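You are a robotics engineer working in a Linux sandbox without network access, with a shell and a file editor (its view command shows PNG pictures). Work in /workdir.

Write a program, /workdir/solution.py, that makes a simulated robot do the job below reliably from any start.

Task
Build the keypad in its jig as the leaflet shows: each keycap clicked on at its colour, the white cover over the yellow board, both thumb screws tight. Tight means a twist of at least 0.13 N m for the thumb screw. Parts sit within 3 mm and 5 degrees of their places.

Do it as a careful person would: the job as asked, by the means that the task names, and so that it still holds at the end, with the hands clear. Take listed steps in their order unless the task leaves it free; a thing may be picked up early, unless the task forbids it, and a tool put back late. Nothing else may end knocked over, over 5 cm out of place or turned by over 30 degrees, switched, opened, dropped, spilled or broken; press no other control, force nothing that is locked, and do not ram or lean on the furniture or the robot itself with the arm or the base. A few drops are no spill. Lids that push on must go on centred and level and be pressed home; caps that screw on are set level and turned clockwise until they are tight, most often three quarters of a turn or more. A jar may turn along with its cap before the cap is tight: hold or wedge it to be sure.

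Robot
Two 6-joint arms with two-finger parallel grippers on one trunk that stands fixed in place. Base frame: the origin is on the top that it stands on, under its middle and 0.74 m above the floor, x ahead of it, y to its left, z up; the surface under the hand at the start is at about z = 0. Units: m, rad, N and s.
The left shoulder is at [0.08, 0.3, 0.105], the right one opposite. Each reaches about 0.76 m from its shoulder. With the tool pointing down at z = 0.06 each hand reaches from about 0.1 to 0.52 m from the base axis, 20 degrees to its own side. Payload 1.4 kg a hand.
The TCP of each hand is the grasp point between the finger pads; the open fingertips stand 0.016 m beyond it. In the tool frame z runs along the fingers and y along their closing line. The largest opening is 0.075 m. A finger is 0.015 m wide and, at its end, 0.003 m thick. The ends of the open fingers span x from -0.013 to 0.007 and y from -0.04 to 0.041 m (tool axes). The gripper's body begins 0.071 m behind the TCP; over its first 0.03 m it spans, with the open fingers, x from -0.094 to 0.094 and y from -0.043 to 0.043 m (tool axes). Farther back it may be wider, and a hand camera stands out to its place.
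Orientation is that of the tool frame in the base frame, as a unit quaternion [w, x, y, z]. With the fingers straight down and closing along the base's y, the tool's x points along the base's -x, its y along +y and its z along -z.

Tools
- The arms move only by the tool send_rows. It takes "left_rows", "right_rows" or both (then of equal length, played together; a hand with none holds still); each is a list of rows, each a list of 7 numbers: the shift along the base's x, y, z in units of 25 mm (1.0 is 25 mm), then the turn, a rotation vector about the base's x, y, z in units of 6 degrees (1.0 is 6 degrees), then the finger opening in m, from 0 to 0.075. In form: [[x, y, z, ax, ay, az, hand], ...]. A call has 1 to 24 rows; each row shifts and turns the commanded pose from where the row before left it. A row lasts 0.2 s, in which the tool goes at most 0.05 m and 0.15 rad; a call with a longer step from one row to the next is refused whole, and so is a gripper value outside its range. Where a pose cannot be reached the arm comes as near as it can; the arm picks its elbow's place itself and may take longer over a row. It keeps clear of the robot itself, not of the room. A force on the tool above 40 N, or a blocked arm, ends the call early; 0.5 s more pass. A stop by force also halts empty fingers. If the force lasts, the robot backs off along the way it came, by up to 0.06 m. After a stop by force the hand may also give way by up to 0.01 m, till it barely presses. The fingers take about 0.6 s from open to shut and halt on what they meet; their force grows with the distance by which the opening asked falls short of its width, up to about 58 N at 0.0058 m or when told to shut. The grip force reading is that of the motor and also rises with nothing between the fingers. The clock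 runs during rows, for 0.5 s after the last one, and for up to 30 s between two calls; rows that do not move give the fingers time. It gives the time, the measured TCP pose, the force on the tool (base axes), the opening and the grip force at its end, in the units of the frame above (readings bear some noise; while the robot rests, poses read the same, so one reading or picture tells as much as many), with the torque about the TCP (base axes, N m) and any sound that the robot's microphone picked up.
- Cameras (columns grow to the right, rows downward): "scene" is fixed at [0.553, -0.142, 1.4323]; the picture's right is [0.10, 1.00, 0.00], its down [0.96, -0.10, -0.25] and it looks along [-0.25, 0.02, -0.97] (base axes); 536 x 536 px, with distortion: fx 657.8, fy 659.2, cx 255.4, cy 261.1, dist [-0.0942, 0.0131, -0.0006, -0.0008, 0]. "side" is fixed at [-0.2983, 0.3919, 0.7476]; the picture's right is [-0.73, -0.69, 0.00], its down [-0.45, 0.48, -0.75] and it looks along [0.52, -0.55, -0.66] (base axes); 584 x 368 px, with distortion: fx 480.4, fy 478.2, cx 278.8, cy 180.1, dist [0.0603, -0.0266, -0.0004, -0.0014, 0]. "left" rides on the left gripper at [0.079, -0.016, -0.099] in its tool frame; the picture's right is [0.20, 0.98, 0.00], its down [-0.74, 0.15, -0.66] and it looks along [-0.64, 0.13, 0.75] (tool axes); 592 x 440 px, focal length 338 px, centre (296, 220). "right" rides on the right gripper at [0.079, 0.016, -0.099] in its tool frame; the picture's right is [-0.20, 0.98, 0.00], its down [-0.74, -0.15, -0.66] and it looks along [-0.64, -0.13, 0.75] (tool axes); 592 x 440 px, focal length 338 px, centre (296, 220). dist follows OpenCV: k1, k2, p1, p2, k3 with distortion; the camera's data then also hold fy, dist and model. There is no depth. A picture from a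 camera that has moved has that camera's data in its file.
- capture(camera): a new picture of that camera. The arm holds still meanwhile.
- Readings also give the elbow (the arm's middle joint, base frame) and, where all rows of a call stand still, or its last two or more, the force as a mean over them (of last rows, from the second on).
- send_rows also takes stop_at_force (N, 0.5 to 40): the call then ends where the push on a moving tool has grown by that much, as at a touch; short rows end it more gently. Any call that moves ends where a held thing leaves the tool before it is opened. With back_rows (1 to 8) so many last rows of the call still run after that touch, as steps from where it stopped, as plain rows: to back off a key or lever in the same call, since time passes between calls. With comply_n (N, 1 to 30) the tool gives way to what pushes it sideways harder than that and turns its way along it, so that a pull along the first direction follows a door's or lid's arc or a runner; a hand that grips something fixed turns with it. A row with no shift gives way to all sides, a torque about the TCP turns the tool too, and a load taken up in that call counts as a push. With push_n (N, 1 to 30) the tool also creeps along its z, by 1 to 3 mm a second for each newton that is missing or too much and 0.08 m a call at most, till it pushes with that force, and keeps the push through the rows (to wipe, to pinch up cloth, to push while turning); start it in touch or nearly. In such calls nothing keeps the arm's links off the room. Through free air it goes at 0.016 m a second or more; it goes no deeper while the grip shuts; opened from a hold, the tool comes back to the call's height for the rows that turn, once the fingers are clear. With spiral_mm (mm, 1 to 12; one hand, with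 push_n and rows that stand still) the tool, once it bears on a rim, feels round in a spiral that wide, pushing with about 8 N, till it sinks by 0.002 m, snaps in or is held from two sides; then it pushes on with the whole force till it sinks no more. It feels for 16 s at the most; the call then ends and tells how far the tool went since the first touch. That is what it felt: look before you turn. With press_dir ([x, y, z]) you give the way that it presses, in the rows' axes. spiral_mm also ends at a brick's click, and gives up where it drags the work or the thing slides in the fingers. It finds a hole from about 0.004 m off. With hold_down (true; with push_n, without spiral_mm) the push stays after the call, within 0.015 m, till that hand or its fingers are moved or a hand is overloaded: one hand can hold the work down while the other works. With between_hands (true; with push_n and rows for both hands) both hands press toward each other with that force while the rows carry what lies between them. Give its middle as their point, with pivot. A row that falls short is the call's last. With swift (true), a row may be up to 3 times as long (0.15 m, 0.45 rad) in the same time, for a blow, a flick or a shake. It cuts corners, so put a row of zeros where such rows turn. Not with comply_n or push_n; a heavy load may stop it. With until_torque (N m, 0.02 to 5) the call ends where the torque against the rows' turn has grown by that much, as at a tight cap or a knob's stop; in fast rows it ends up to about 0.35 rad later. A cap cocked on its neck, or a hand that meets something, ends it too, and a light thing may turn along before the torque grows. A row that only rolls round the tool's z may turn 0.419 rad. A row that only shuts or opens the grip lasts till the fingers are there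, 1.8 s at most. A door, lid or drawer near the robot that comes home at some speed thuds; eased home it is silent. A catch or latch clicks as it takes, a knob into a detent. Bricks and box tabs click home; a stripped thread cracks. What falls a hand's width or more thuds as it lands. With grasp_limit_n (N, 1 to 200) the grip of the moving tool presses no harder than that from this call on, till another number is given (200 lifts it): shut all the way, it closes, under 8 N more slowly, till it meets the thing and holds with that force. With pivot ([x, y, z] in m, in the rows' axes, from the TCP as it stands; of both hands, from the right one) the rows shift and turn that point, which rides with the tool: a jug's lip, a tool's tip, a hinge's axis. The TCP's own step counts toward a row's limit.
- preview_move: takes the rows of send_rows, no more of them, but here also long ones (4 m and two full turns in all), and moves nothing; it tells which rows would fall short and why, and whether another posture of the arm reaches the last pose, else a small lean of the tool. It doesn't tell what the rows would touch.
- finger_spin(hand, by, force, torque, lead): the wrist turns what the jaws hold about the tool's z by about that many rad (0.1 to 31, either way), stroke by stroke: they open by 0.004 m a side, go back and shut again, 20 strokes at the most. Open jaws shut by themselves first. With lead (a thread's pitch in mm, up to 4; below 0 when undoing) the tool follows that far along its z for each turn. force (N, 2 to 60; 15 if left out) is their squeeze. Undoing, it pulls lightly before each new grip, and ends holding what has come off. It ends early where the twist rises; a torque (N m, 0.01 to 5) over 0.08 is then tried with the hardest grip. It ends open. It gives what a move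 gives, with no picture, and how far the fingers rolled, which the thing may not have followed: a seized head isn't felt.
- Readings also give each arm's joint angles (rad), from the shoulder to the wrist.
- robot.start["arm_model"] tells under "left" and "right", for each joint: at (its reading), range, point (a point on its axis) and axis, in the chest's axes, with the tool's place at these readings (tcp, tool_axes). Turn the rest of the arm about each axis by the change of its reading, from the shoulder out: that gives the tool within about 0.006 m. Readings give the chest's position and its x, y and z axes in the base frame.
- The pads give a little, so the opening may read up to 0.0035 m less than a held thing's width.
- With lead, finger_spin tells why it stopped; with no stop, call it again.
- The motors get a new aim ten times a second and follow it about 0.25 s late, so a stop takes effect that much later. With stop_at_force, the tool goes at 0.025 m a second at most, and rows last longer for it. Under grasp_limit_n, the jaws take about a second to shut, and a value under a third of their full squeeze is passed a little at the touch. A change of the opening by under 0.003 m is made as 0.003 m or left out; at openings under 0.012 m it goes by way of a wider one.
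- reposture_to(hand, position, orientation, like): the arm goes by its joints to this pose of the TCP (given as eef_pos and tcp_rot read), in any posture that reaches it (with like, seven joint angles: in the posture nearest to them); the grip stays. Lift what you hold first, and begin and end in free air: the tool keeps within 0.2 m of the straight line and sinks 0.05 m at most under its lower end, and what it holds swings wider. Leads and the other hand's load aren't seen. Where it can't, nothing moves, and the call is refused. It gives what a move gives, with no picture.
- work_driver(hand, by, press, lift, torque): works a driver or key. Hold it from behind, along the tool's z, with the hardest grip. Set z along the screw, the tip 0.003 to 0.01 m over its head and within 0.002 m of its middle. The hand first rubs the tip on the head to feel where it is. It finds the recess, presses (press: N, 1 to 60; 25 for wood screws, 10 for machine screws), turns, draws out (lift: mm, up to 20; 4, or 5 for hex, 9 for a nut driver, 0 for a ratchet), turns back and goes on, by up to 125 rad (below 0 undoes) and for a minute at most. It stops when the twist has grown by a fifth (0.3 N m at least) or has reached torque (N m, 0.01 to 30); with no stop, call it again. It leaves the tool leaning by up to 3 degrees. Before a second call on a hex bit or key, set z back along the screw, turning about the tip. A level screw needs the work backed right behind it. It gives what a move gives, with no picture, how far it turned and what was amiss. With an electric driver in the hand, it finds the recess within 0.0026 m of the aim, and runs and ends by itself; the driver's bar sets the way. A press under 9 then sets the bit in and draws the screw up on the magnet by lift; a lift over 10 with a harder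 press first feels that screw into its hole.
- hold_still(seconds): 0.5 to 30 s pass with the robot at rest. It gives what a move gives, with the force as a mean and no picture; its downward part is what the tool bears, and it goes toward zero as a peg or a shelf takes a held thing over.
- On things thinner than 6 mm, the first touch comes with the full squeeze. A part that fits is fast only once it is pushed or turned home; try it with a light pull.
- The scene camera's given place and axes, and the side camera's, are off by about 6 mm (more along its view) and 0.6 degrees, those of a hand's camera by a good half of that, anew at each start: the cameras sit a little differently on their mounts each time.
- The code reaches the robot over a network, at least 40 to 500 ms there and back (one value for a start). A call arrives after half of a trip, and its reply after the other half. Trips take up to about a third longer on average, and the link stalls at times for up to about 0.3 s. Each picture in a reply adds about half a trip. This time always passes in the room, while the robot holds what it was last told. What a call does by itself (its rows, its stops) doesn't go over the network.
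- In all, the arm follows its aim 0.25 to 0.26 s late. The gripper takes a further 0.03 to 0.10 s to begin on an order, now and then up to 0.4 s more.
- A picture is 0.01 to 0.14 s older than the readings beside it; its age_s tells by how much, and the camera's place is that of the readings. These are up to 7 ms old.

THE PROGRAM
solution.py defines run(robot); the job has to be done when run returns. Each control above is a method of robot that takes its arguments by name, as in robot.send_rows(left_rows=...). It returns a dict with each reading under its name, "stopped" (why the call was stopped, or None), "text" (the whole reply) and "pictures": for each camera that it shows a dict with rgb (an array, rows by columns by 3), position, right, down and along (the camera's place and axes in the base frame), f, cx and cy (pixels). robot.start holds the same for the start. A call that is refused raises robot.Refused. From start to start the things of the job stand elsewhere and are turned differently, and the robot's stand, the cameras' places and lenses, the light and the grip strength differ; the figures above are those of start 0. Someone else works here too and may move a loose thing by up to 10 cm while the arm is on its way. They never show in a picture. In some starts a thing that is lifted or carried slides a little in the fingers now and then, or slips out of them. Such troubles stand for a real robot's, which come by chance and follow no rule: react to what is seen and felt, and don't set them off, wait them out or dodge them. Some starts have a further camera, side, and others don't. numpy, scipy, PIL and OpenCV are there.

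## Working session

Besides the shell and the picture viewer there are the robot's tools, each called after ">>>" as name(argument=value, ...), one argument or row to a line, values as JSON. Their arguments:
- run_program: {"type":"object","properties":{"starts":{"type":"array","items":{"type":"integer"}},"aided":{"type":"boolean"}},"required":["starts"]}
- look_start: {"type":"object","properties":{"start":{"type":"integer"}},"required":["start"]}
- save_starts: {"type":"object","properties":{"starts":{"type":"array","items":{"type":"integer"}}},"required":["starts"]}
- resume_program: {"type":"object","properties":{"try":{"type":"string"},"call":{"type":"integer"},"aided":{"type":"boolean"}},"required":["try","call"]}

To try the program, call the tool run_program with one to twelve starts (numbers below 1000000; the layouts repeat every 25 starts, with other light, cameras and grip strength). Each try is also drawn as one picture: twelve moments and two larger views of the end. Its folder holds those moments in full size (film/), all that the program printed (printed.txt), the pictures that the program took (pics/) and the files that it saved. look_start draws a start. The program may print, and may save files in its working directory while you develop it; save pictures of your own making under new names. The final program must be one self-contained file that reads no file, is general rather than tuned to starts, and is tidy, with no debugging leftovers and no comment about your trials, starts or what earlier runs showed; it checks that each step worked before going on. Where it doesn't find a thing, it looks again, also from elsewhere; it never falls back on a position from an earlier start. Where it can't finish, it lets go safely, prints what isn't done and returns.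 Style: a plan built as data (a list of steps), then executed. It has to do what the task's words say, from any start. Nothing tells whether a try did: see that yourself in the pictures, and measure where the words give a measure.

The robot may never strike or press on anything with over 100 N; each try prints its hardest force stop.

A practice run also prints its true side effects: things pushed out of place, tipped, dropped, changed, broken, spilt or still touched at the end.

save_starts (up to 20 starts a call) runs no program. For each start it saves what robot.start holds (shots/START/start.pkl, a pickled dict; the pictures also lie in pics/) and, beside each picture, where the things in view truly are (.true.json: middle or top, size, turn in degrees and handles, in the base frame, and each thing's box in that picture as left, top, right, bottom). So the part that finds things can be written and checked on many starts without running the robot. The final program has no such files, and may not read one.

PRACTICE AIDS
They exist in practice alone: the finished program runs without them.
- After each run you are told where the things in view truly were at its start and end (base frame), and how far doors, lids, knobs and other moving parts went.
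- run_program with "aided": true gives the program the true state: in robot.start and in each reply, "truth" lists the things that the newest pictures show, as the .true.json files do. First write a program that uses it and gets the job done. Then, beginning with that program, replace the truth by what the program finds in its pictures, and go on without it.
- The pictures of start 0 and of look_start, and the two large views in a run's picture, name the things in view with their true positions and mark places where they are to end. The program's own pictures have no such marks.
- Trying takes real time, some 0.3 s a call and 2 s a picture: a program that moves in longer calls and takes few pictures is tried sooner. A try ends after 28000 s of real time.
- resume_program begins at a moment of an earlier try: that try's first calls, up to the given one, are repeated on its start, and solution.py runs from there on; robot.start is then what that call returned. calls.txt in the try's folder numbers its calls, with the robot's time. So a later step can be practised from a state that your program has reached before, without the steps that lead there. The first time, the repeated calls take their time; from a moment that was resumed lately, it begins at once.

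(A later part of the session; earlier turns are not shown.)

>>> run_program(
  starts=[600,601,602,603,604,605,606,607,608,609,610,611],
)

```text
start 600: the program ran to its end; ended at 983 s after 464 calls; force stops 0; side effects: none; picture: runs/049_start600/film.png
truly, at the start (base frame, m): grey keypad case middle [0.152, -0.003, 0.016], turned 98.0 degrees; yellow keypad board middle [0.274, 0.174, 0.019], turned -94.0 degrees; white keypad cover middle [0.471, 0.225, 0.011], turned 29.0 degrees; red keycap middle [0.161, -0.446, 0.008], turned -144.0 degrees; red keycap middle [0.241, -0.195, 0.008], turned -109.0 degrees; green keycap middle [0.301, -0.306, 0.008], turned -171.0 degrees; green keycap middle [0.229, -0.357, 0.008], turned -108.0 degrees; blue keycap middle [0.228, -0.473, 0.008], turned 93.0 degrees; blue keycap middle [0.336, -0.391, 0.008], turned -92.0 degrees; orange keycap middle [0.237, -0.293, 0.008], turned 78.0 degrees; orange keycap middle [0.275, -0.534, 0.008], turned 47.0 degrees; black keycap middle [0.239, -0.396, 0.008], turned 169.0 degrees; black keycap middle [0.201, -0.437, 0.008], turned 121.0 degrees; thumb screw middle [0.412, -0.399, 0.017], turned -105.0 degrees; thumb screw middle [0.401, -0.441, 0.017], turned -105.0 degrees; board rest middle [0.274, 0.174, 0.007], turned -94.0 degrees
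truly, at the end (base frame, m): grey keypad case middle [0.335, -0.137, 0.024], turned -90.0 degrees; yellow keypad board middle [0.335, -0.13, 0.032], turned -90.0 degrees; white keypad cover middle [0.335, -0.13, 0.031], turned -90.0 degrees; red keycap middle [0.347, -0.056, 0.04], turned -69.0 degrees; red keycap middle [0.322, -0.056, 0.04], turned -95.0 degrees; green keycap middle [0.322, -0.088, 0.04], turned -81.0 degrees; green keycap middle [0.347, -0.088, 0.04], turned -64.0 degrees; blue keycap middle [0.347, -0.12, 0.04], turned 152.0 degrees; blue keycap middle [0.322, -0.12, 0.04], turned 13.0 degrees; orange keycap middle [0.322, -0.152, 0.04], turned 2.0 degrees; orange keycap middle [0.347, -0.152, 0.04], turned 107.0 degrees; black keycap middle [0.322, -0.184, 0.04], turned -71.0 degrees; black keycap middle [0.347, -0.184, 0.04], turned 151.0 degrees; thumb screw middle [0.334, -0.025, 0.046], turned -29.0 degrees; thumb screw middle [0.335, -0.237, 0.046], turned -103.0 degrees; screw block middle [0.408, -0.419, 0.007], turned -105.0 degrees
Trouble: the cover is not where it was
The keypad is built.

start 601: the program ran to its end; ended at 1152 s after 538 calls; force stops 0; side effects: none; picture: runs/049_start601/film.png
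truly, at the start (base frame, m): grey keypad case middle [0.096, 0.142, 0.016], turned -154.0 degrees; yellow keypad board middle [0.237, 0.353, 0.019], turned -96.0 degrees; white keypad cover middle [0.366, 0.164, 0.011], turned 89.0 degrees; red keycap middle [0.237, -0.413, 0.008], turned -39.0 degrees; red keycap middle [0.35, -0.168, 0.008], turned -66.0 degrees; green keycap middle [0.22, -0.193, 0.008], turned -58.0 degrees; green keycap middle [0.317, -0.237, 0.008], turned -55.0 degrees; blue keycap middle [0.307, -0.297, 0.008], turned -118.0 degrees; orange keycap middle [0.154, -0.21, 0.008], turned -78.0 degrees; black keycap middle [0.135, -0.31, 0.008], turned -139.0 degrees; black keycap middle [0.355, -0.408, 0.008], turned 46.0 degrees; thumb screw middle [0.191, -0.095, 0.013], turned -2.0 degrees; thumb screw middle [0.44, -0.285, 0.017], turned -70.0 degrees; screw block middle [0.432, -0.265, 0.007], turned -70.0 degrees; board rest middle [0.237, 0.353, 0.007], turned -96.0 degrees; leaflet middle [0.552, 0.026, 0.133], turned -85.0 degrees
truly, at the end (base frame, m): grey keypad case middle [0.285, 0.014, 0.024], turned -90.0 degrees; yellow keypad board middle [0.285, 0.02, 0.032], turned -90.0 degrees; white keypad cover middle [0.285, 0.02, 0.031], turned -90.0 degrees; red keycap middle [0.297, 0.094, 0.04], turned -9.0 degrees; red keycap middle [0.272, 0.094, 0.04], turned 69.0 degrees; green keycap middle [0.272, 0.062, 0.04], turned -132.0 degrees; green keycap middle [0.297, 0.062, 0.04], turned -54.0 degrees; blue keycap middle [0.297, 0.03, 0.04], turned -164.0 degrees; blue keycap middle [0.272, 0.03, 0.04], turned -28.0 degrees; orange keycap middle [0.272, -0.002, 0.04], turned -2.0 degrees; orange keycap middle [0.297, -0.002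, 0.04], turned 34.0 degrees; black keycap middle [0.297, -0.034, 0.04], turned -65.0 degrees; black keycap middle [0.272, -0.034, 0.04], turned 151.0 degrees; thumb screw middle [0.284, 0.126, 0.046], turned -27.0 degrees; thumb screw middle [0.285, -0.086, 0.046], turned -56.0 degrees; board rest middle [0.237, 0.353, 0.007], turned -96.0 degrees
Trouble: the blue keycap is not where it was
The keypad is built.

start 602: the program ran to its end; ended at 1163 s after 533 calls; force stops 0; side effects: none; picture: runs/049_start602/film.png
truly, at the start (base frame, m): grey keypad case middle [0.158, 0.092, 0.016], turned -81.0 degrees; yellow keypad board middle [0.242, 0.36, 0.019], turned -96.0 degrees; white keypad cover middle [0.499, 0.341, 0.011], turned 158.0 degrees; red keycap middle [0.235, -0.154, 0.008], turned -179.0 degrees; red keycap middle [0.365, -0.093, 0.008], turned -102.0 degrees; green keycap middle [0.262, -0.025, 0.008], turned -97.0 degrees; green keycap middle [0.299, -0.225, 0.008], turned -15.0 degrees; blue keycap middle [0.238, -0.245, 0.008], turned -120.0 degrees; blue keycap middle [0.205, -0.1, 0.008], turned -179.0 degrees; orange keycap middle [0.263, -0.118, 0.008], turned -115.0 degrees; orange keycap middle [0.171, -0.381, 0.008], turned -149.0 degrees; black keycap middle [0.273, -0.174, 0.008], turned -167.0 degrees; black keycap middle [0.183, -0.173, 0.008], turned -75.0 degrees; thumb screw middle [0.386, -0.223, 0.017], turned -96.0 degrees; thumb screw middle [0.382, -0.267, 0.017], turned -96.0 degrees; screw block middle [0.384, -0.245, 0.007], turned -96.0 degrees
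truly, at the end (base frame, m): grey keypad case middle [0.334, 0.064, 0.024], turned -90.0 degrees; yellow keypad board middle [0.334, 0.07, 0.032], turned -90.0 degrees; white keypad cover middle [0.334, 0.07, 0.031], turned -90.0 degrees; red keycap middle [0.347, 0.144, 0.04], turned 165.0 degrees; red keycap middle [0.322, 0.144, 0.04], turned -117.0 degrees; green keycap middle [0.322, 0.112, 0.04], turned -142.0 degrees; green keycap middle [0.347, 0.112, 0.04], turned -15.0 degrees; blue keycap middle [0.347, 0.08, 0.04], turned -104.0 degrees; blue keycap middle [0.322, 0.08, 0.04], turned -104.0 degrees; orange keycap middle [0.322, 0.048, 0.04], turned 139.0 degrees; orange keycap middle [0.347, 0.048, 0.04], turned -75.0 degrees; black keycap middle [0.322, 0.016, 0.04], turned 104.0 degrees; black keycap middle [0.347, 0.016, 0.04], turned -166.0 degrees; thumb screw middle [0.334, 0.176, 0.046], turned -34.0 degrees; thumb screw middle [0.334, -0.036, 0.046], turned -48.0 degrees; board rest middle [0.242, 0.361, 0.007], turned -96.0 degrees
The keypad is built.

start 603: the program ran to its end; ended at 1405 s after 666 calls; force stops 0; side effects: none; picture: runs/049_start603/film.png
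truly, at the start (base frame, m): grey keypad case middle [0.234, 0.172, 0.016], turned -92.0 degrees; yellow keypad board middle [0.237, 0.449, 0.019], turned -119.0 degrees; white keypad cover middle [0.461, 0.549, 0.011], turned 32.0 degrees; red keycap middle [0.28, -0.227, 0.008], turned -9.0 degrees; red keycap middle [0.356, -0.015, 0.008], turned 10.0 degrees; green keycap middle [0.169, 0.076, 0.008], turned -54.0 degrees; green keycap middle [0.284, -0.117, 0.008], turned 125.0 degrees; blue keycap middle [0.378, -0.183, 0.008], turned 89.0 degrees; blue keycap middle [0.176, -0.071, 0.008], turned -88.0 degrees; orange keycap middle [0.392, 0.024, 0.008], turned -122.0 degrees; orange keycap middle [0.208, -0.193, 0.008], turned 24.0 degrees; black keycap middle [0.231, -0.112, 0.008], turned -87.0 degrees; thumb screw middle [0.509, -0.124, 0.013], turned -97.0 degrees; thumb screw middle [0.458, -0.076, 0.013], turned -175.0 degrees; leaflet middle [0.586, 0.165, 0.133], turned -89.0 degrees; screw block middle [0.385, -0.1, 0.007], turned -90.0 degrees
truly, at the end (base frame, m): grey keypad case middle [0.334, 0.164, 0.024], turned -90.0 degrees; yellow keypad board middle [0.334, 0.171, 0.032], turned -90.0 degrees; white keypad cover middle [0.334, 0.17, 0.031], turned -90.0 degrees; red keycap middle [0.347, 0.245, 0.04], turned 96.0 degrees; red keycap middle [0.322, 0.245, 0.04], turned 145.0 degrees; green keycap middle [0.322, 0.213, 0.04], turned -69.0 degrees; green keycap middle [0.347, 0.213, 0.04], turned -174.0 degrees; blue keycap middle [0.347, 0.181, 0.04], turned -152.0 degrees; blue keycap middle [0.322, 0.181, 0.04], turned -104.0 degrees; orange keycap middle [0.322, 0.149, 0.04], turned -167.0 degrees; orange keycap middle [0.347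, 0.149, 0.04], turned 128.0 degrees; black keycap middle [0.322, 0.117, 0.04], turned 166.0 degrees; black keycap middle [0.347, 0.117, 0.04], turned 179.0 degrees; thumb screw middle [0.334, 0.276, 0.046], turned -128.0 degrees; thumb screw middle [0.334, 0.064, 0.046], turned -139.0 degrees; board rest middle [0.237, 0.449, 0.007], turned -119.0 degrees
Trouble: the thumb screw slipped out of the fingers
Trouble: the fingers missed the thumb screw
Trouble: the fingers missed the thumb screw
Trouble: the fingers missed the thumb screw
The keypad is built.

start 604: the program ran to its end; ended at 1061 s after 515 calls; force stops 0; side effects: none; picture: runs/049_start604/film.png
truly, at the start (base frame, m): grey keypad case middle [0.214, 0.207, 0.016], turned -101.0 degrees; yellow keypad board middle [0.159, 0.456, 0.019], turned -65.0 degrees; white keypad cover middle [0.367, 0.508, 0.011], turned -89.0 degrees; red keycap middle [0.168, -0.096, 0.008], turned 141.0 degrees; red keycap middle [0.269, -0.044, 0.008], turned -113.0 degrees; green keycap middle [0.067, 0.041, 0.008], turned 136.0 degrees; green keycap middle [0.386, -0.077, 0.008], turned -67.0 degrees; blue keycap middle [0.266, -0.174, 0.008], turned 72.0 degrees; blue keycap middle [0.142, -0.144, 0.008], turned 105.0 degrees; orange keycap middle [0.253, -0.098, 0.008], turned -86.0 degrees; orange keycap middle [0.369, -0.183, 0.008], turned -105.0 degrees; black keycap middle [0.259, -0.132, 0.008], turned 70.0 degrees; black keycap middle [0.309, -0.234, 0.008], turned -110.0 degrees; thumb screw middle [0.376, -0.13, 0.013], turned 151.0 degrees; thumb screw middle [0.433, -0.079, 0.017], turned -92.0 degrees; screw block middle [0.434, -0.057, 0.007], turned -92.0 degrees
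truly, at the end (base frame, m): grey keypad case middle [0.335, 0.163, 0.024], turned -90.0 degrees; yellow keypad board middle [0.335, 0.169, 0.032], turned -90.0 degrees; white keypad cover middle [0.335, 0.169, 0.031], turned -90.0 degrees; red keycap middle [0.347, 0.243, 0.04], turned 156.0 degrees; red keycap middle [0.322, 0.243, 0.04], turned -68.0 degrees; green keycap middle [0.347, 0.211, 0.04], turned -179.0 degrees; green keycap middle [0.322, 0.211, 0.04], turned 9.0 degrees; blue keycap middle [0.322, 0.179, 0.04], turned 87.0 degrees; blue keycap middle [0.347, 0.179, 0.04], turned 90.0 degrees; orange keycap middle [0.322, 0.147, 0.04], turned -144.0 degrees; orange keycap middle [0.347, 0.147, 0.04], turned -1.0 degrees; black keycap middle [0.322, 0.115, 0.04], turned -49.0 degrees; black keycap middle [0.347, 0.115, 0.04], turned -34.0 degrees; thumb screw middle [0.335, 0.063, 0.046], turned 141.0 degrees; thumb screw middle [0.334, 0.275, 0.046], turned -163.0 degrees; board rest middle [0.159, 0.456, 0.007], turned -65.0 degrees
The keypad is built.

start 605: the program ran to its end; ended at 1274 s after 552 calls; force stops 0; side effects: none; picture: runs/049_start605/film.png
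truly, at the start (base frame, m): grey keypad case middle [0.186, 0.192, 0.016], turned -106.0 degrees; yellow keypad board middle [0.179, 0.452, 0.019], turned -88.0 degrees; white keypad cover middle [0.491, 0.464, 0.011], turned 12.0 degrees; red keycap middle [0.274, -0.224, 0.008], turned -147.0 degrees; red keycap middle [0.222, 0.001, 0.008], turned -81.0 degrees; green keycap middle [0.393, 0.009, 0.008], turned 72.0 degrees; green keycap middle [0.262, -0.166, 0.008], turned -122.0 degrees; blue keycap middle [0.336, -0.272, 0.008], turned 50.0 degrees; blue keycap middle [0.122, -0.05, 0.008], turned 63.0 degrees; orange keycap middle [0.331, -0.075, 0.008], turned -157.0 degrees; orange keycap middle [0.079, -0.171, 0.008], turned 112.0 degrees; black keycap middle [0.269, -0.106, 0.008], turned -117.0 degrees; black keycap middle [0.32, -0.179, 0.008], turned -49.0 degrees; thumb screw middle [0.531, -0.089, 0.013], turned -169.0 degrees; thumb screw middle [0.385, -0.172, 0.017], turned -90.0 degrees; screw block middle [0.385, -0.15, 0.007], turned -90.0 degrees
truly, at the end (base frame, m): grey keypad case middle [0.335, 0.113, 0.024], turned -90.0 degrees; yellow keypad board middle [0.335, 0.12, 0.032], turned -90.0 degrees; white keypad cover middle [0.335, 0.12, 0.031], turned -90.0 degrees; red keycap middle [0.348, 0.194, 0.04], turned -62.0 degrees; red keycap middle [0.323, 0.194, 0.04], turned -37.0 degrees; green keycap middle [0.322, 0.162, 0.04], turned 12.0 degrees; green keycap middle [0.347, 0.162, 0.04], turned -62.0 degrees; blue keycap middle [0.347, 0.13, 0.04], turned 65.0 degrees; blue keycap middle [0.322, 0.13, 0.04], turned 63.0 degrees; orange keycap middle [0.322, 0.098, 0.04], turned -52.0 degrees; orange keycap middle [0.347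, 0.098, 0.04], turned -142.0 degrees; black keycap middle [0.322, 0.066, 0.04], turned 137.0 degrees; black keycap middle [0.347, 0.066, 0.04], turned -79.0 degrees; thumb screw middle [0.335, 0.226, 0.046], turned 160.0 degrees; thumb screw middle [0.334, 0.014, 0.046], turned -20.0 degrees; board rest middle [0.179, 0.452, 0.007], turned -88.0 degrees
Trouble: the case slipped out of the fingers
The keypad is built.

start 606: the program ran to its end; ended at 1034 s after 463 calls; force stops 0; side effects: none; picture: runs/049_start606/film.png
truly, at the start (base frame, m): grey keypad case middle [0.218, -0.049, 0.016], turned -103.0 degrees; yellow keypad board middle [0.222, 0.197, 0.019], turned -85.0 degrees; white keypad cover middle [0.423, 0.061, 0.011], turned -95.0 degrees; red keycap middle [0.12, -0.457, 0.008], turned -107.0 degrees; red keycap middle [0.44, -0.254, 0.008], turned 13.0 degrees; green keycap middle [0.155, -0.236, 0.008], turned -52.0 degrees; green keycap middle [0.256, -0.409, 0.008], turned -53.0 degrees; blue keycap middle [0.339, -0.435, 0.008], turned 43.0 degrees; blue keycap middle [0.123, -0.388, 0.008], turned -151.0 degrees; orange keycap middle [0.26, -0.269, 0.008], turned -102.0 degrees; orange keycap middle [0.317, -0.528, 0.008], turned -8.0 degrees; black keycap middle [0.308, -0.387, 0.008], turned -161.0 degrees; black keycap middle [0.179, -0.48, 0.008], turned -119.0 degrees; thumb screw middle [0.385, -0.378, 0.017], turned -90.0 degrees; thumb screw middle [0.354, -0.318, 0.013], turned 124.0 degrees; board rest middle [0.222, 0.197, 0.007], turned -85.0 degrees
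truly, at the end (base frame, m): grey keypad case middle [0.335, -0.137, 0.024], turned -90.0 degrees; yellow keypad board middle [0.335, -0.131, 0.032], turned -90.0 degrees; white keypad cover middle [0.335, -0.13, 0.031], turned -90.0 degrees; red keycap middle [0.347, -0.057, 0.04], turned -2.0 degrees; red keycap middle [0.322, -0.057, 0.04], turned 118.0 degrees; green keycap middle [0.322, -0.089, 0.04], turned 54.0 degrees; green keycap middle [0.347, -0.089, 0.04], turned -8.0 degrees; blue keycap middle [0.322, -0.121, 0.04], turned 148.0 degrees; blue keycap middle [0.347, -0.121, 0.04], turned 180.0 degrees; orange keycap middle [0.322, -0.153, 0.04], turned 168.0 degrees; orange keycap middle [0.347, -0.153, 0.04], turned 52.0 degrees; black keycap middle [0.322, -0.185, 0.04], turned -55.0 degrees; black keycap middle [0.347, -0.185, 0.04], turned -73.0 degrees; thumb screw middle [0.335, -0.237, 0.046], turned -87.0 degrees; thumb screw middle [0.335, -0.025, 0.046], turned -171.0 degrees; board rest middle [0.222, 0.197, 0.007], turned -85.0 degrees
Trouble: the red keycap is not where it was
The keypad is built.

start 607: the program ran to its end; ended at 1013 s after 479 calls; force stops 0; side effects: none; picture: runs/049_start607/film.png
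truly, at the start (base frame, m): grey keypad case middle [0.229, -0.064, 0.016], turned -94.0 degrees; yellow keypad board middle [0.263, 0.179, 0.019], turned -89.0 degrees; white keypad cover middle [0.433, 0.257, 0.011], turned 52.0 degrees; red keycap middle [0.054, -0.477, 0.008], turned 81.0 degrees; red keycap middle [0.414, -0.245, 0.008], turned 31.0 degrees; green keycap middle [0.206, -0.257, 0.008], turned -26.0 degrees; green keycap middle [0.251, -0.42, 0.008], turned 76.0 degrees; blue keycap middle [0.206, -0.491, 0.008], turned 4.0 degrees; blue keycap middle [0.175, -0.43, 0.008], turned 54.0 degrees; orange keycap middle [0.384, -0.305, 0.008], turned -124.0 degrees; orange keycap middle [0.359, -0.64, 0.008], turned -78.0 degrees; black keycap middle [0.284, -0.364, 0.008], turned 113.0 degrees; black keycap middle [0.257, -0.513, 0.008], turned -52.0 degrees; thumb screw middle [0.387, -0.411, 0.017], turned -96.0 degrees; thumb screw middle [0.382, -0.455, 0.017], turned -96.0 degrees; screw block middle [0.385, -0.433, 0.007], turned -96.0 degrees
truly, at the end (base frame, m): grey keypad case middle [0.335, -0.137, 0.024], turned -90.0 degrees; yellow keypad board middle [0.335, -0.131, 0.032], turned -90.0 degrees; white keypad cover middle [0.335, -0.131, 0.031], turned -90.0 degrees; red keycap middle [0.347, -0.057, 0.04], turned -175.0 degrees; red keycap middle [0.322, -0.057, 0.04], turned 16.0 degrees; green keycap middle [0.323, -0.089, 0.04], turned 80.0 degrees; green keycap middle [0.348, -0.089, 0.04], turned 120.0 degrees; blue keycap middle [0.348, -0.121, 0.04], turned 80.0 degrees; blue keycap middle [0.323, -0.121, 0.04], turned -156.0 degrees; orange keycap middle [0.323, -0.153, 0.04], turned 87.0 degrees; orange keycap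 middle [0.348, -0.153, 0.04], turned -79.0 degrees; black keycap middle [0.323, -0.185, 0.04], turned -142.0 degrees; black keycap middle [0.348, -0.185, 0.04], turned -22.0 degrees; thumb screw middle [0.335, -0.024, 0.046], turned -16.0 degrees; thumb screw middle [0.336, -0.236, 0.046], turned -88.0 degrees; screw block middle [0.387, -0.433, 0.007], turned -97.0 degrees
The keypad is built.

start 608: the program ran to its end; ended at 1240 s after 528 calls; force stops 0; side effects: none; picture: runs/049_start608/film.png
truly, at the start (base frame, m): grey keypad case middle [0.206, 0.216, 0.016], turned 100.0 degrees; yellow keypad board middle [0.219, 0.473, 0.019], turned -125.0 degrees; white keypad cover middle [0.406, 0.473, 0.011], turned -67.0 degrees; red keycap middle [0.153, -0.095, 0.008], turned -95.0 degrees; red keycap middle [0.27, 0.042, 0.008], turned 46.0 degrees; green keycap middle [0.173, -0.012, 0.008], turned -97.0 degrees; green keycap middle [0.195, -0.142, 0.008], turned -62.0 degrees; blue keycap middle [0.272, -0.286, 0.008], turned 58.0 degrees; blue keycap middle [0.289, -0.157, 0.008], turned 15.0 degrees; orange keycap middle [0.333, -0.098, 0.008], turned -74.0 degrees; orange keycap middle [0.261, -0.211, 0.008], turned 106.0 degrees; black keycap middle [0.311, 0.001, 0.008], turned -82.0 degrees; black keycap middle [0.271, -0.097, 0.008], turned 51.0 degrees; thumb screw middle [0.45, 0.08, 0.013], turned -55.0 degrees; thumb screw middle [0.452, 0.001, 0.013], turned 107.0 degrees; leaflet middle [0.595, 0.172, 0.133], turned -91.0 degrees
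truly, at the end (base frame, m): grey keypad case middle [0.334, 0.163, 0.024], turned -90.0 degrees; yellow keypad board middle [0.335, 0.17, 0.032], turned -90.0 degrees; white keypad cover middle [0.335, 0.17, 0.031], turned -90.0 degrees; red keycap middle [0.347, 0.244, 0.04], turned -95.0 degrees; red keycap middle [0.322, 0.244, 0.04], turned 45.0 degrees; green keycap middle [0.322, 0.212, 0.04], turned -97.0 degrees; green keycap middle [0.347, 0.212, 0.04], turned -77.0 degrees; blue keycap middle [0.347, 0.18, 0.04], turned -167.0 degrees; blue keycap middle [0.322, 0.18, 0.04], turned -121.0 degrees; orange keycap middle [0.322, 0.148, 0.04], turned 31.0 degrees; orange keycap middle [0.347, 0.148, 0.04], turned -152.0 degrees; black keycap middle [0.322, 0.116, 0.04], turned -67.0 degrees; black keycap middle [0.347, 0.116, 0.04], turned 22.0 degrees; thumb screw middle [0.334, 0.276, 0.046], turned 83.0 degrees; thumb screw middle [0.335, 0.064, 0.046], turned 125.0 degrees; board rest middle [0.219, 0.473, 0.007], turned -125.0 degrees
Trouble: the orange keycap slipped out of the fingers
The keypad is built.

start 609: the program ran to its end; ended at 1439 s after 604 calls; force stops 0; side effects: none; picture: runs/049_start609/film.png
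truly, at the start (base frame, m): grey keypad case middle [0.194, 0.182, 0.016], turned 107.0 degrees; yellow keypad board middle [0.207, 0.515, 0.019], turned -59.0 degrees; white keypad cover middle [0.526, 0.533, 0.011], turned -149.0 degrees; red keycap middle [0.156, -0.128, 0.008], turned -21.0 degrees; red keycap middle [0.251, 0.007, 0.008], turned -132.0 degrees; green keycap middle [0.164, -0.019, 0.008], turned 58.0 degrees; green keycap middle [0.192, -0.083, 0.008], turned -130.0 degrees; blue keycap middle [0.195, -0.219, 0.008], turned -109.0 degrees; blue keycap middle [0.287, -0.19, 0.008], turned 13.0 degrees; orange keycap middle [0.445, -0.076, 0.008], turned 43.0 degrees; orange keycap middle [0.224, -0.181, 0.008], turned -6.0 degrees; black keycap middle [0.34, -0.089, 0.008], turned 124.0 degrees; black keycap middle [0.407, -0.23, 0.008], turned 10.0 degrees; thumb screw middle [0.336, -0.031, 0.013], turned 175.0 degrees; thumb screw middle [0.542, -0.09, 0.013], turned -131.0 degrees; leaflet middle [0.509, 0.188, 0.133], turned -87.0 degrees
truly, at the end (base frame, m): grey keypad case middle [0.335, 0.164, 0.024], turned -90.0 degrees; yellow keypad board middle [0.335, 0.17, 0.032], turned -90.0 degrees; white keypad cover middle [0.335, 0.17, 0.031], turned -90.0 degrees; red keycap middle [0.347, 0.244, 0.04], turned 39.0 degrees; red keycap middle [0.322, 0.244, 0.04], turned -87.0 degrees; green keycap middle [0.322, 0.212, 0.04], turned 73.0 degrees; green keycap middle [0.347, 0.212, 0.04], turned -40.0 degrees; blue keycap middle [0.347, 0.18, 0.04], turned 11.0 degrees; blue keycap middle [0.322, 0.18, 0.04], turned 43.0 degrees; orange keycap middle [0.322, 0.148, 0.04], turned 42.0 degrees; orange keycap middle [0.347, 0.148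, 0.04], turned 85.0 degrees; black keycap middle [0.322, 0.116, 0.04], turned 109.0 degrees; black keycap middle [0.347, 0.116, 0.04], turned 99.0 degrees; thumb screw middle [0.334, 0.276, 0.046], turned 78.0 degrees; thumb screw middle [0.335, 0.064, 0.046], turned 94.0 degrees; board rest middle [0.207, 0.515, 0.007], turned -59.0 degrees
The keypad is built.

start 610: the program ran to its end; ended at 1081 s after 499 calls; force stops 0; side effects: none; picture: runs/049_start610/film.png
truly, at the start (base frame, m): grey keypad case middle [0.161, -0.107, 0.016], turned 109.0 degrees; yellow keypad board middle [0.262, 0.185, 0.019], turned -65.0 degrees; white keypad cover middle [0.467, 0.094, 0.011], turned 150.0 degrees; red keycap middle [0.135, -0.513, 0.008], turned -32.0 degrees; red keycap middle [0.268, -0.27, 0.008], turned -155.0 degrees; green keycap middle [0.251, -0.336, 0.008], turned -22.0 degrees; green keycap middle [0.256, -0.452, 0.008], turned 102.0 degrees; blue keycap middle [0.425, -0.58, 0.008], turned -116.0 degrees; blue keycap middle [0.205, -0.383, 0.008], turned 115.0 degrees; orange keycap middle [0.329, -0.398, 0.008], turned -15.0 degrees; orange keycap middle [0.28, -0.59, 0.008], turned 143.0 degrees; black keycap middle [0.156, -0.307, 0.008], turned -117.0 degrees; black keycap middle [0.373, -0.488, 0.008], turned 103.0 degrees; thumb screw middle [0.397, -0.308, 0.017], turned -99.0 degrees; thumb screw middle [0.39, -0.352, 0.017], turned -99.0 degrees; board rest middle [0.262, 0.185, 0.007], turned -65.0 degrees
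truly, at the end (base frame, m): grey keypad case middle [0.335, -0.137, 0.024], turned -90.0 degrees; yellow keypad board middle [0.335, -0.131, 0.032], turned -90.0 degrees; white keypad cover middle [0.335, -0.13, 0.031], turned -90.0 degrees; red keycap middle [0.347, -0.057, 0.04], turned 57.0 degrees; red keycap middle [0.322, -0.057, 0.04], turned -109.0 degrees; green keycap middle [0.323, -0.089, 0.04], turned 83.0 degrees; green keycap middle [0.348, -0.089, 0.04], turned 162.0 degrees; blue keycap middle [0.348, -0.121, 0.04], turned 19.0 degrees; blue keycap middle [0.323, -0.121, 0.04], turned -110.0 degrees; orange keycap middle [0.323, -0.153, 0.04], turned 90.0 degrees; orange keycap middle [0.348, -0.153, 0.04], turned -141.0 degrees; black keycap middle [0.323, -0.185, 0.04], turned -162.0 degrees; black keycap middle [0.348, -0.185, 0.04], turned 117.0 degrees; thumb screw middle [0.334, -0.024, 0.046], turned -75.0 degrees; thumb screw middle [0.335, -0.236, 0.046], turned -109.0 degrees; screw block middle [0.395, -0.33, 0.007], turned -98.0 degrees
The keypad is built.

start 611: the program ran to its end; ended at 1005 s after 479 calls; force stops 0; side effects: none; picture: runs/049_start611/film.png
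truly, at the start (base frame, m): grey keypad case middle [0.124, 0.008, 0.016], turned -97.0 degrees; yellow keypad board middle [0.191, 0.41, 0.019], turned -56.0 degrees; white keypad cover middle [0.439, 0.526, 0.011], turned -27.0 degrees; red keycap middle [0.266, -0.169, 0.008], turned 116.0 degrees; red keycap middle [0.334, -0.115, 0.008], turned 42.0 degrees; green keycap middle [0.343, -0.076, 0.008], turned -63.0 degrees; green keycap middle [0.229, -0.161, 0.008], turned -109.0 degrees; blue keycap middle [0.251, -0.26, 0.008], turned 144.0 degrees; blue keycap middle [0.199, -0.235, 0.008], turned -148.0 degrees; orange keycap middle [0.267, -0.053, 0.008], turned 126.0 degrees; orange keycap middle [0.292, -0.284, 0.008], turned -118.0 degrees; black keycap middle [0.235, -0.098, 0.008], turned -90.0 degrees; black keycap middle [0.325, -0.221, 0.008], turned -66.0 degrees; thumb screw middle [0.404, -0.105, 0.017], turned -93.0 degrees; thumb screw middle [0.41, -0.203, 0.013], turned 79.0 degrees; leaflet middle [0.507, 0.202, 0.133], turned -88.0 degrees
truly, at the end (base frame, m): grey keypad case middle [0.334, 0.113, 0.024], turned -90.0 degrees; yellow keypad board middle [0.335, 0.12, 0.032], turned -90.0 degrees; white keypad cover middle [0.335, 0.12, 0.031], turned -90.0 degrees; red keycap middle [0.347, 0.194, 0.04], turned 175.0 degrees; red keycap middle [0.322, 0.194, 0.04], turned 118.0 degrees; green keycap middle [0.322, 0.162, 0.04], turned 42.0 degrees; green keycap middle [0.347, 0.162, 0.04], turned -34.0 degrees; blue keycap middle [0.347, 0.13, 0.04], turned -171.0 degrees; blue keycap middle [0.322, 0.13, 0.04], turned 136.0 degrees; orange keycap middle [0.322, 0.098, 0.04], turned 126.0 degrees; orange keycap middle [0.347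, 0.098, 0.04], turned -118.0 degrees; black keycap middle [0.322, 0.066, 0.04], turned -30.0 degrees; black keycap middle [0.347, 0.066, 0.04], turned 9.0 degrees; thumb screw middle [0.334, 0.226, 0.046], turned -124.0 degrees; thumb screw middle [0.335, 0.014, 0.046], turned 16.0 degrees; board rest middle [0.191, 0.41, 0.007], turned -56.0 degrees
The keypad is built.
```

```bash
cd /workdir; cmp solution.py final_b.py && echo same; tail -14 runs/049_start603/calls.txt | cut -c1-260; for d in runs/049_*; do echo $d $(grep -c finger_spin $d/calls.txt) $(grep finger_spin $d/calls.txt | grep -c twist); done
```

```text
same
653 1349.8 s reposture_to
654 1354.8 s send_rows
655 1363.2 s finger_spin
656 1364.2 s reposture_to
657 1369.1 s send_rows
658 1382.1 s finger_spin
659 1383.1 s reposture_to
660 1385.2 s send_rows
661 1397.5 s finger_spin
662 1398.5 s reposture_to
663 1399.8 s send_rows
664 1401.3 s send_rows
665 1401.6 s preview_move
666 1405.3 s send_rows
runs/049_start600 34 0
runs/049_start601 34 0
runs/049_start602 34 0
runs/049_start603 34 0
runs/049_start604 34 0
runs/049_start605 34 0
runs/049_start606 34 0
runs/049_start607 34 0
runs/049_start608 34 0
runs/049_start609 49 0
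runs/049_start610 34 0
runs/049_start611 34 0
```

View /workdir/runs/049_start603/film.png

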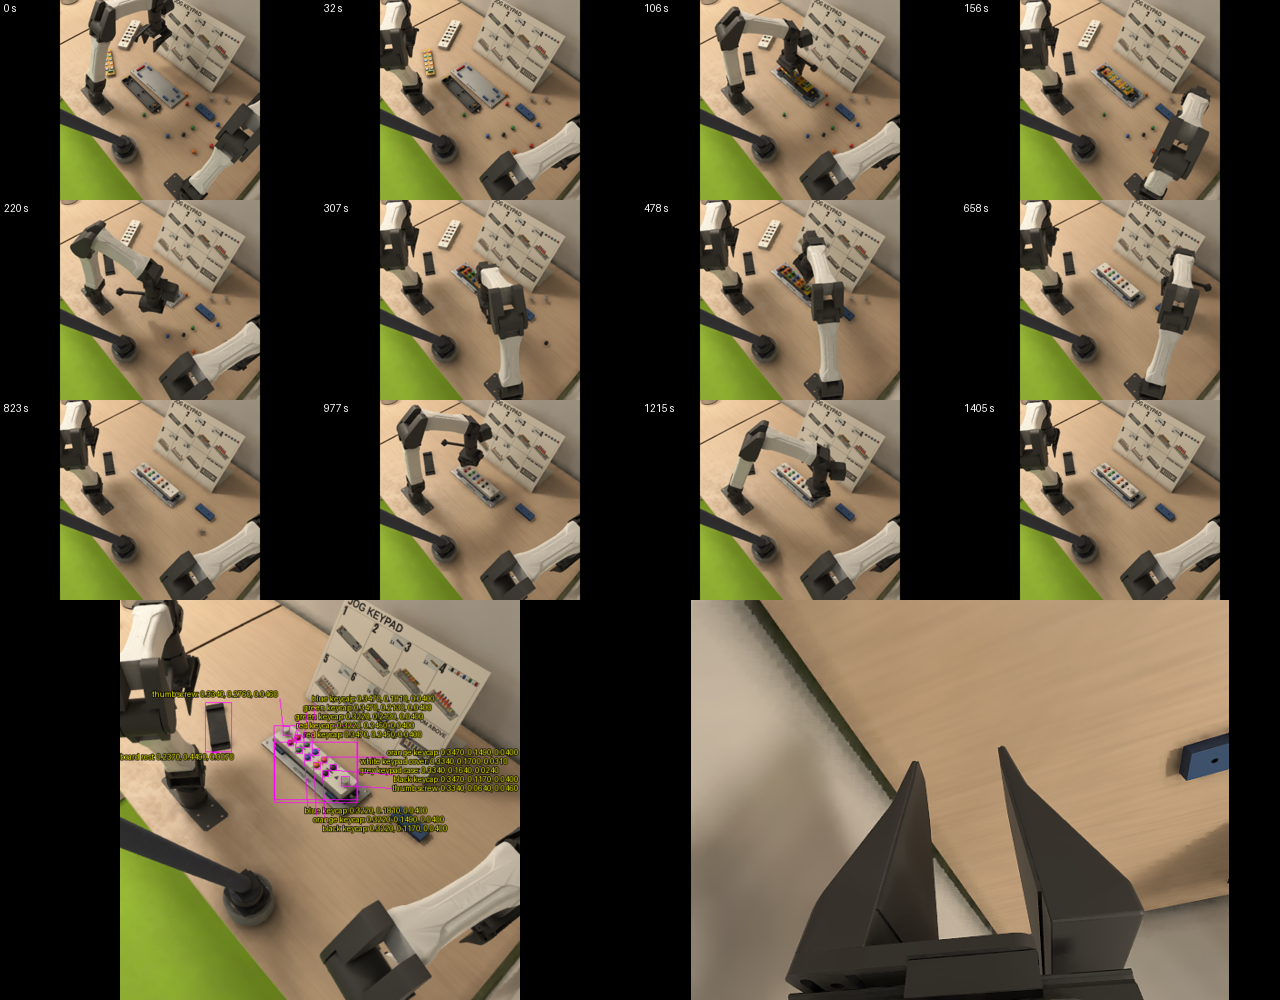

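```bash
cd /workdir; awk '$2>690 && $2<960' runs/049_start603/calls.txt | awk '{printf "%s:%s:%s ", $1,int($2),substr($4,1,4)}'; echo; ls runs/049_start603/pics | grep png | tail -90 | tr '\n' ' '; cat dev/mont.py
```

```text
428:691:send 429:691:capt 430:692:prev 431:696:send 432:696:capt 433:702:prev 434:706:send 435:706:capt 436:707:send 437:707:capt 438:708:prev 439:711:send 440:712:send 441:714:send 442:715:capt 443:716:prev 444:717:send 445:721:send 446:722:send 447:723:capt 448:725:send 449:728:send 450:729:repo 451:730:send 452:732:send 453:735:prev 454:739:send 455:739:capt 456:740:prev 457:742:send 458:743:send 459:745:send 460:746:capt 461:748:prev 462:750:send 463:751:capt 464:753:send 465:755:send 466:756:repo 467:757:send 468:759:send 469:759:prev 470:763:send 471:764:capt 472:764:prev 473:768:send 474:768:capt 475:768:prev 476:772:send 477:773:capt 478:778:prev 479:783:send 480:783:prev 481:788:send 482:788:capt 483:788:prev 484:791:send 485:792:send 486:794:send 487:794:capt 488:795:prev 489:796:send 490:799:send 491:800:send 492:800:capt 493:802:send 494:804:send 495:805:repo 496:806:send 497:806:capt 498:809:send 499:809:repo 500:811:send 501:811:capt 502:814:send 503:815:repo 504:816:send 505:818:send 506:818:prev 507:822:send 508:823:prev 509:825:send 510:825:capt 511:826:prev 512:829:send 513:830:capt 514:830:prev 515:834:send 516:834:capt 517:839:prev 518:844:send 519:845:prev 520:850:send 521:850:capt 522:852:send 523:852:capt 524:852:prev 525:855:send 526:857:send 527:859:send 528:859:capt 529:860:prev 530:861:send 531:865:send 532:867:send 533:867:capt 534:869:send 535:873:send 536:874:repo 537:875:send 538:876:capt 539:880:send 540:880:repo 541:882:send 542:883:send 543:884:prev 544:885:send 545:891:send 546:892:send 547:894:send 548:894:capt 549:896:send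 550:898:send 551:906:fing 552:907:repo 553:912:send 554:920:fing 555:921:repo 556:926:send 557:934:fing 558:935:repo 559:940:send 560:948:fing 561:949:repo 562:954:send 
161_left.png 169_left.png 174_left.png 178_left.png 180_left.png 188_left.png 193_left.png 196_left.png 198_left.png 208_right.png 214_right.png 217_right.png 228_left.png 234_left.png 239_left.png 241_left.png 249_left.png 251_left.png 256_left.png 259_left.png 262_left.png 271_right.png 277_right.png 280_right.png 291_left.png 296_left.png 301_left.png 303_left.png 311_left.png 316_left.png 319_left.png 321_left.png 331_right.png 336_right.png 340_right.png 342_right.png 351_left.png 358_left.png 362_left.png 364_left.png 366_left.png 369_left.png 372_left.png 376_left.png 391_right.png 394_right.png 398_right.png 402_right.png 405_right.png 408_right.png 412_right.png 414_right.png 426_right.png 429_right.png 433_right.png 437_right.png 439_right.png 447_right.png 450_right.png 454_right.png 457_right.png 459_right.png 471_right.png 474_right.png 478_right.png 481_right.png 483_right.png 488_right.png 493_right.png 502_right.png 507_right.png 510_right.png 518_right.png 521_right.png 524_right.png 530_left.png 535_left.png 540_left.png 545_left.png 549_left.png 559_right.png 562_right.png 565_right.png 570_left.png 572_left.png 577_left.png 583_left.png 588_left.png 598_left.png 659_left.png import cv2,numpy as np,sys,glob
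def mont(files,out,cols=3,scale=1.0):
    ims=[]
    for f in files:
        i=cv2.imread(f) if isinstance(f,str) else f
        i=cv2.resize(i,None,fx=scale,fy=scale,interpolation=cv2.INTER_CUBIC if scale>1 else cv2.INTER_AREA)
        if isinstance(f,str): cv2.putText(i,f.split('/')[-1][:-4],(4,14),0,0.5,(0,255,255),1)
        ims.append(i)
    h=max(i.shape[0] for i in ims);w=max(i.shape[1] for i in ims)
    W=np.zeros((h*((len(ims)+cols-1)//cols),w*min(cols,len(ims)),3),np.uint8)
    for k,i in enumerate(ims): W[k//cols*h:k//cols*h+i.shape[0],k%cols*w:k%cols*w+i.shape[1]]=i
    cv2.imwrite(out,W)
if __name__=='__main__':
    d=sys.argv[1]; cols=int(sys.argv[2]); sc=float(sys.argv[3])
    d=glob.glob(f'/workdir/runs/{d}*')[0]
    mont([glob.glob(f'{d}/pics/{int(n):03d}_*.png')[0] for n in sys.argv[4:]],'/tmp/v.png',cols,sc)
```

```bash
cd /workdir; python3 dev/mont.py 049_start603 4 0.62 426 429 433 437 439 447 450 454 457 459 471 474 478 481 483 488 493 502 507 510
```

```text
(no output)
```

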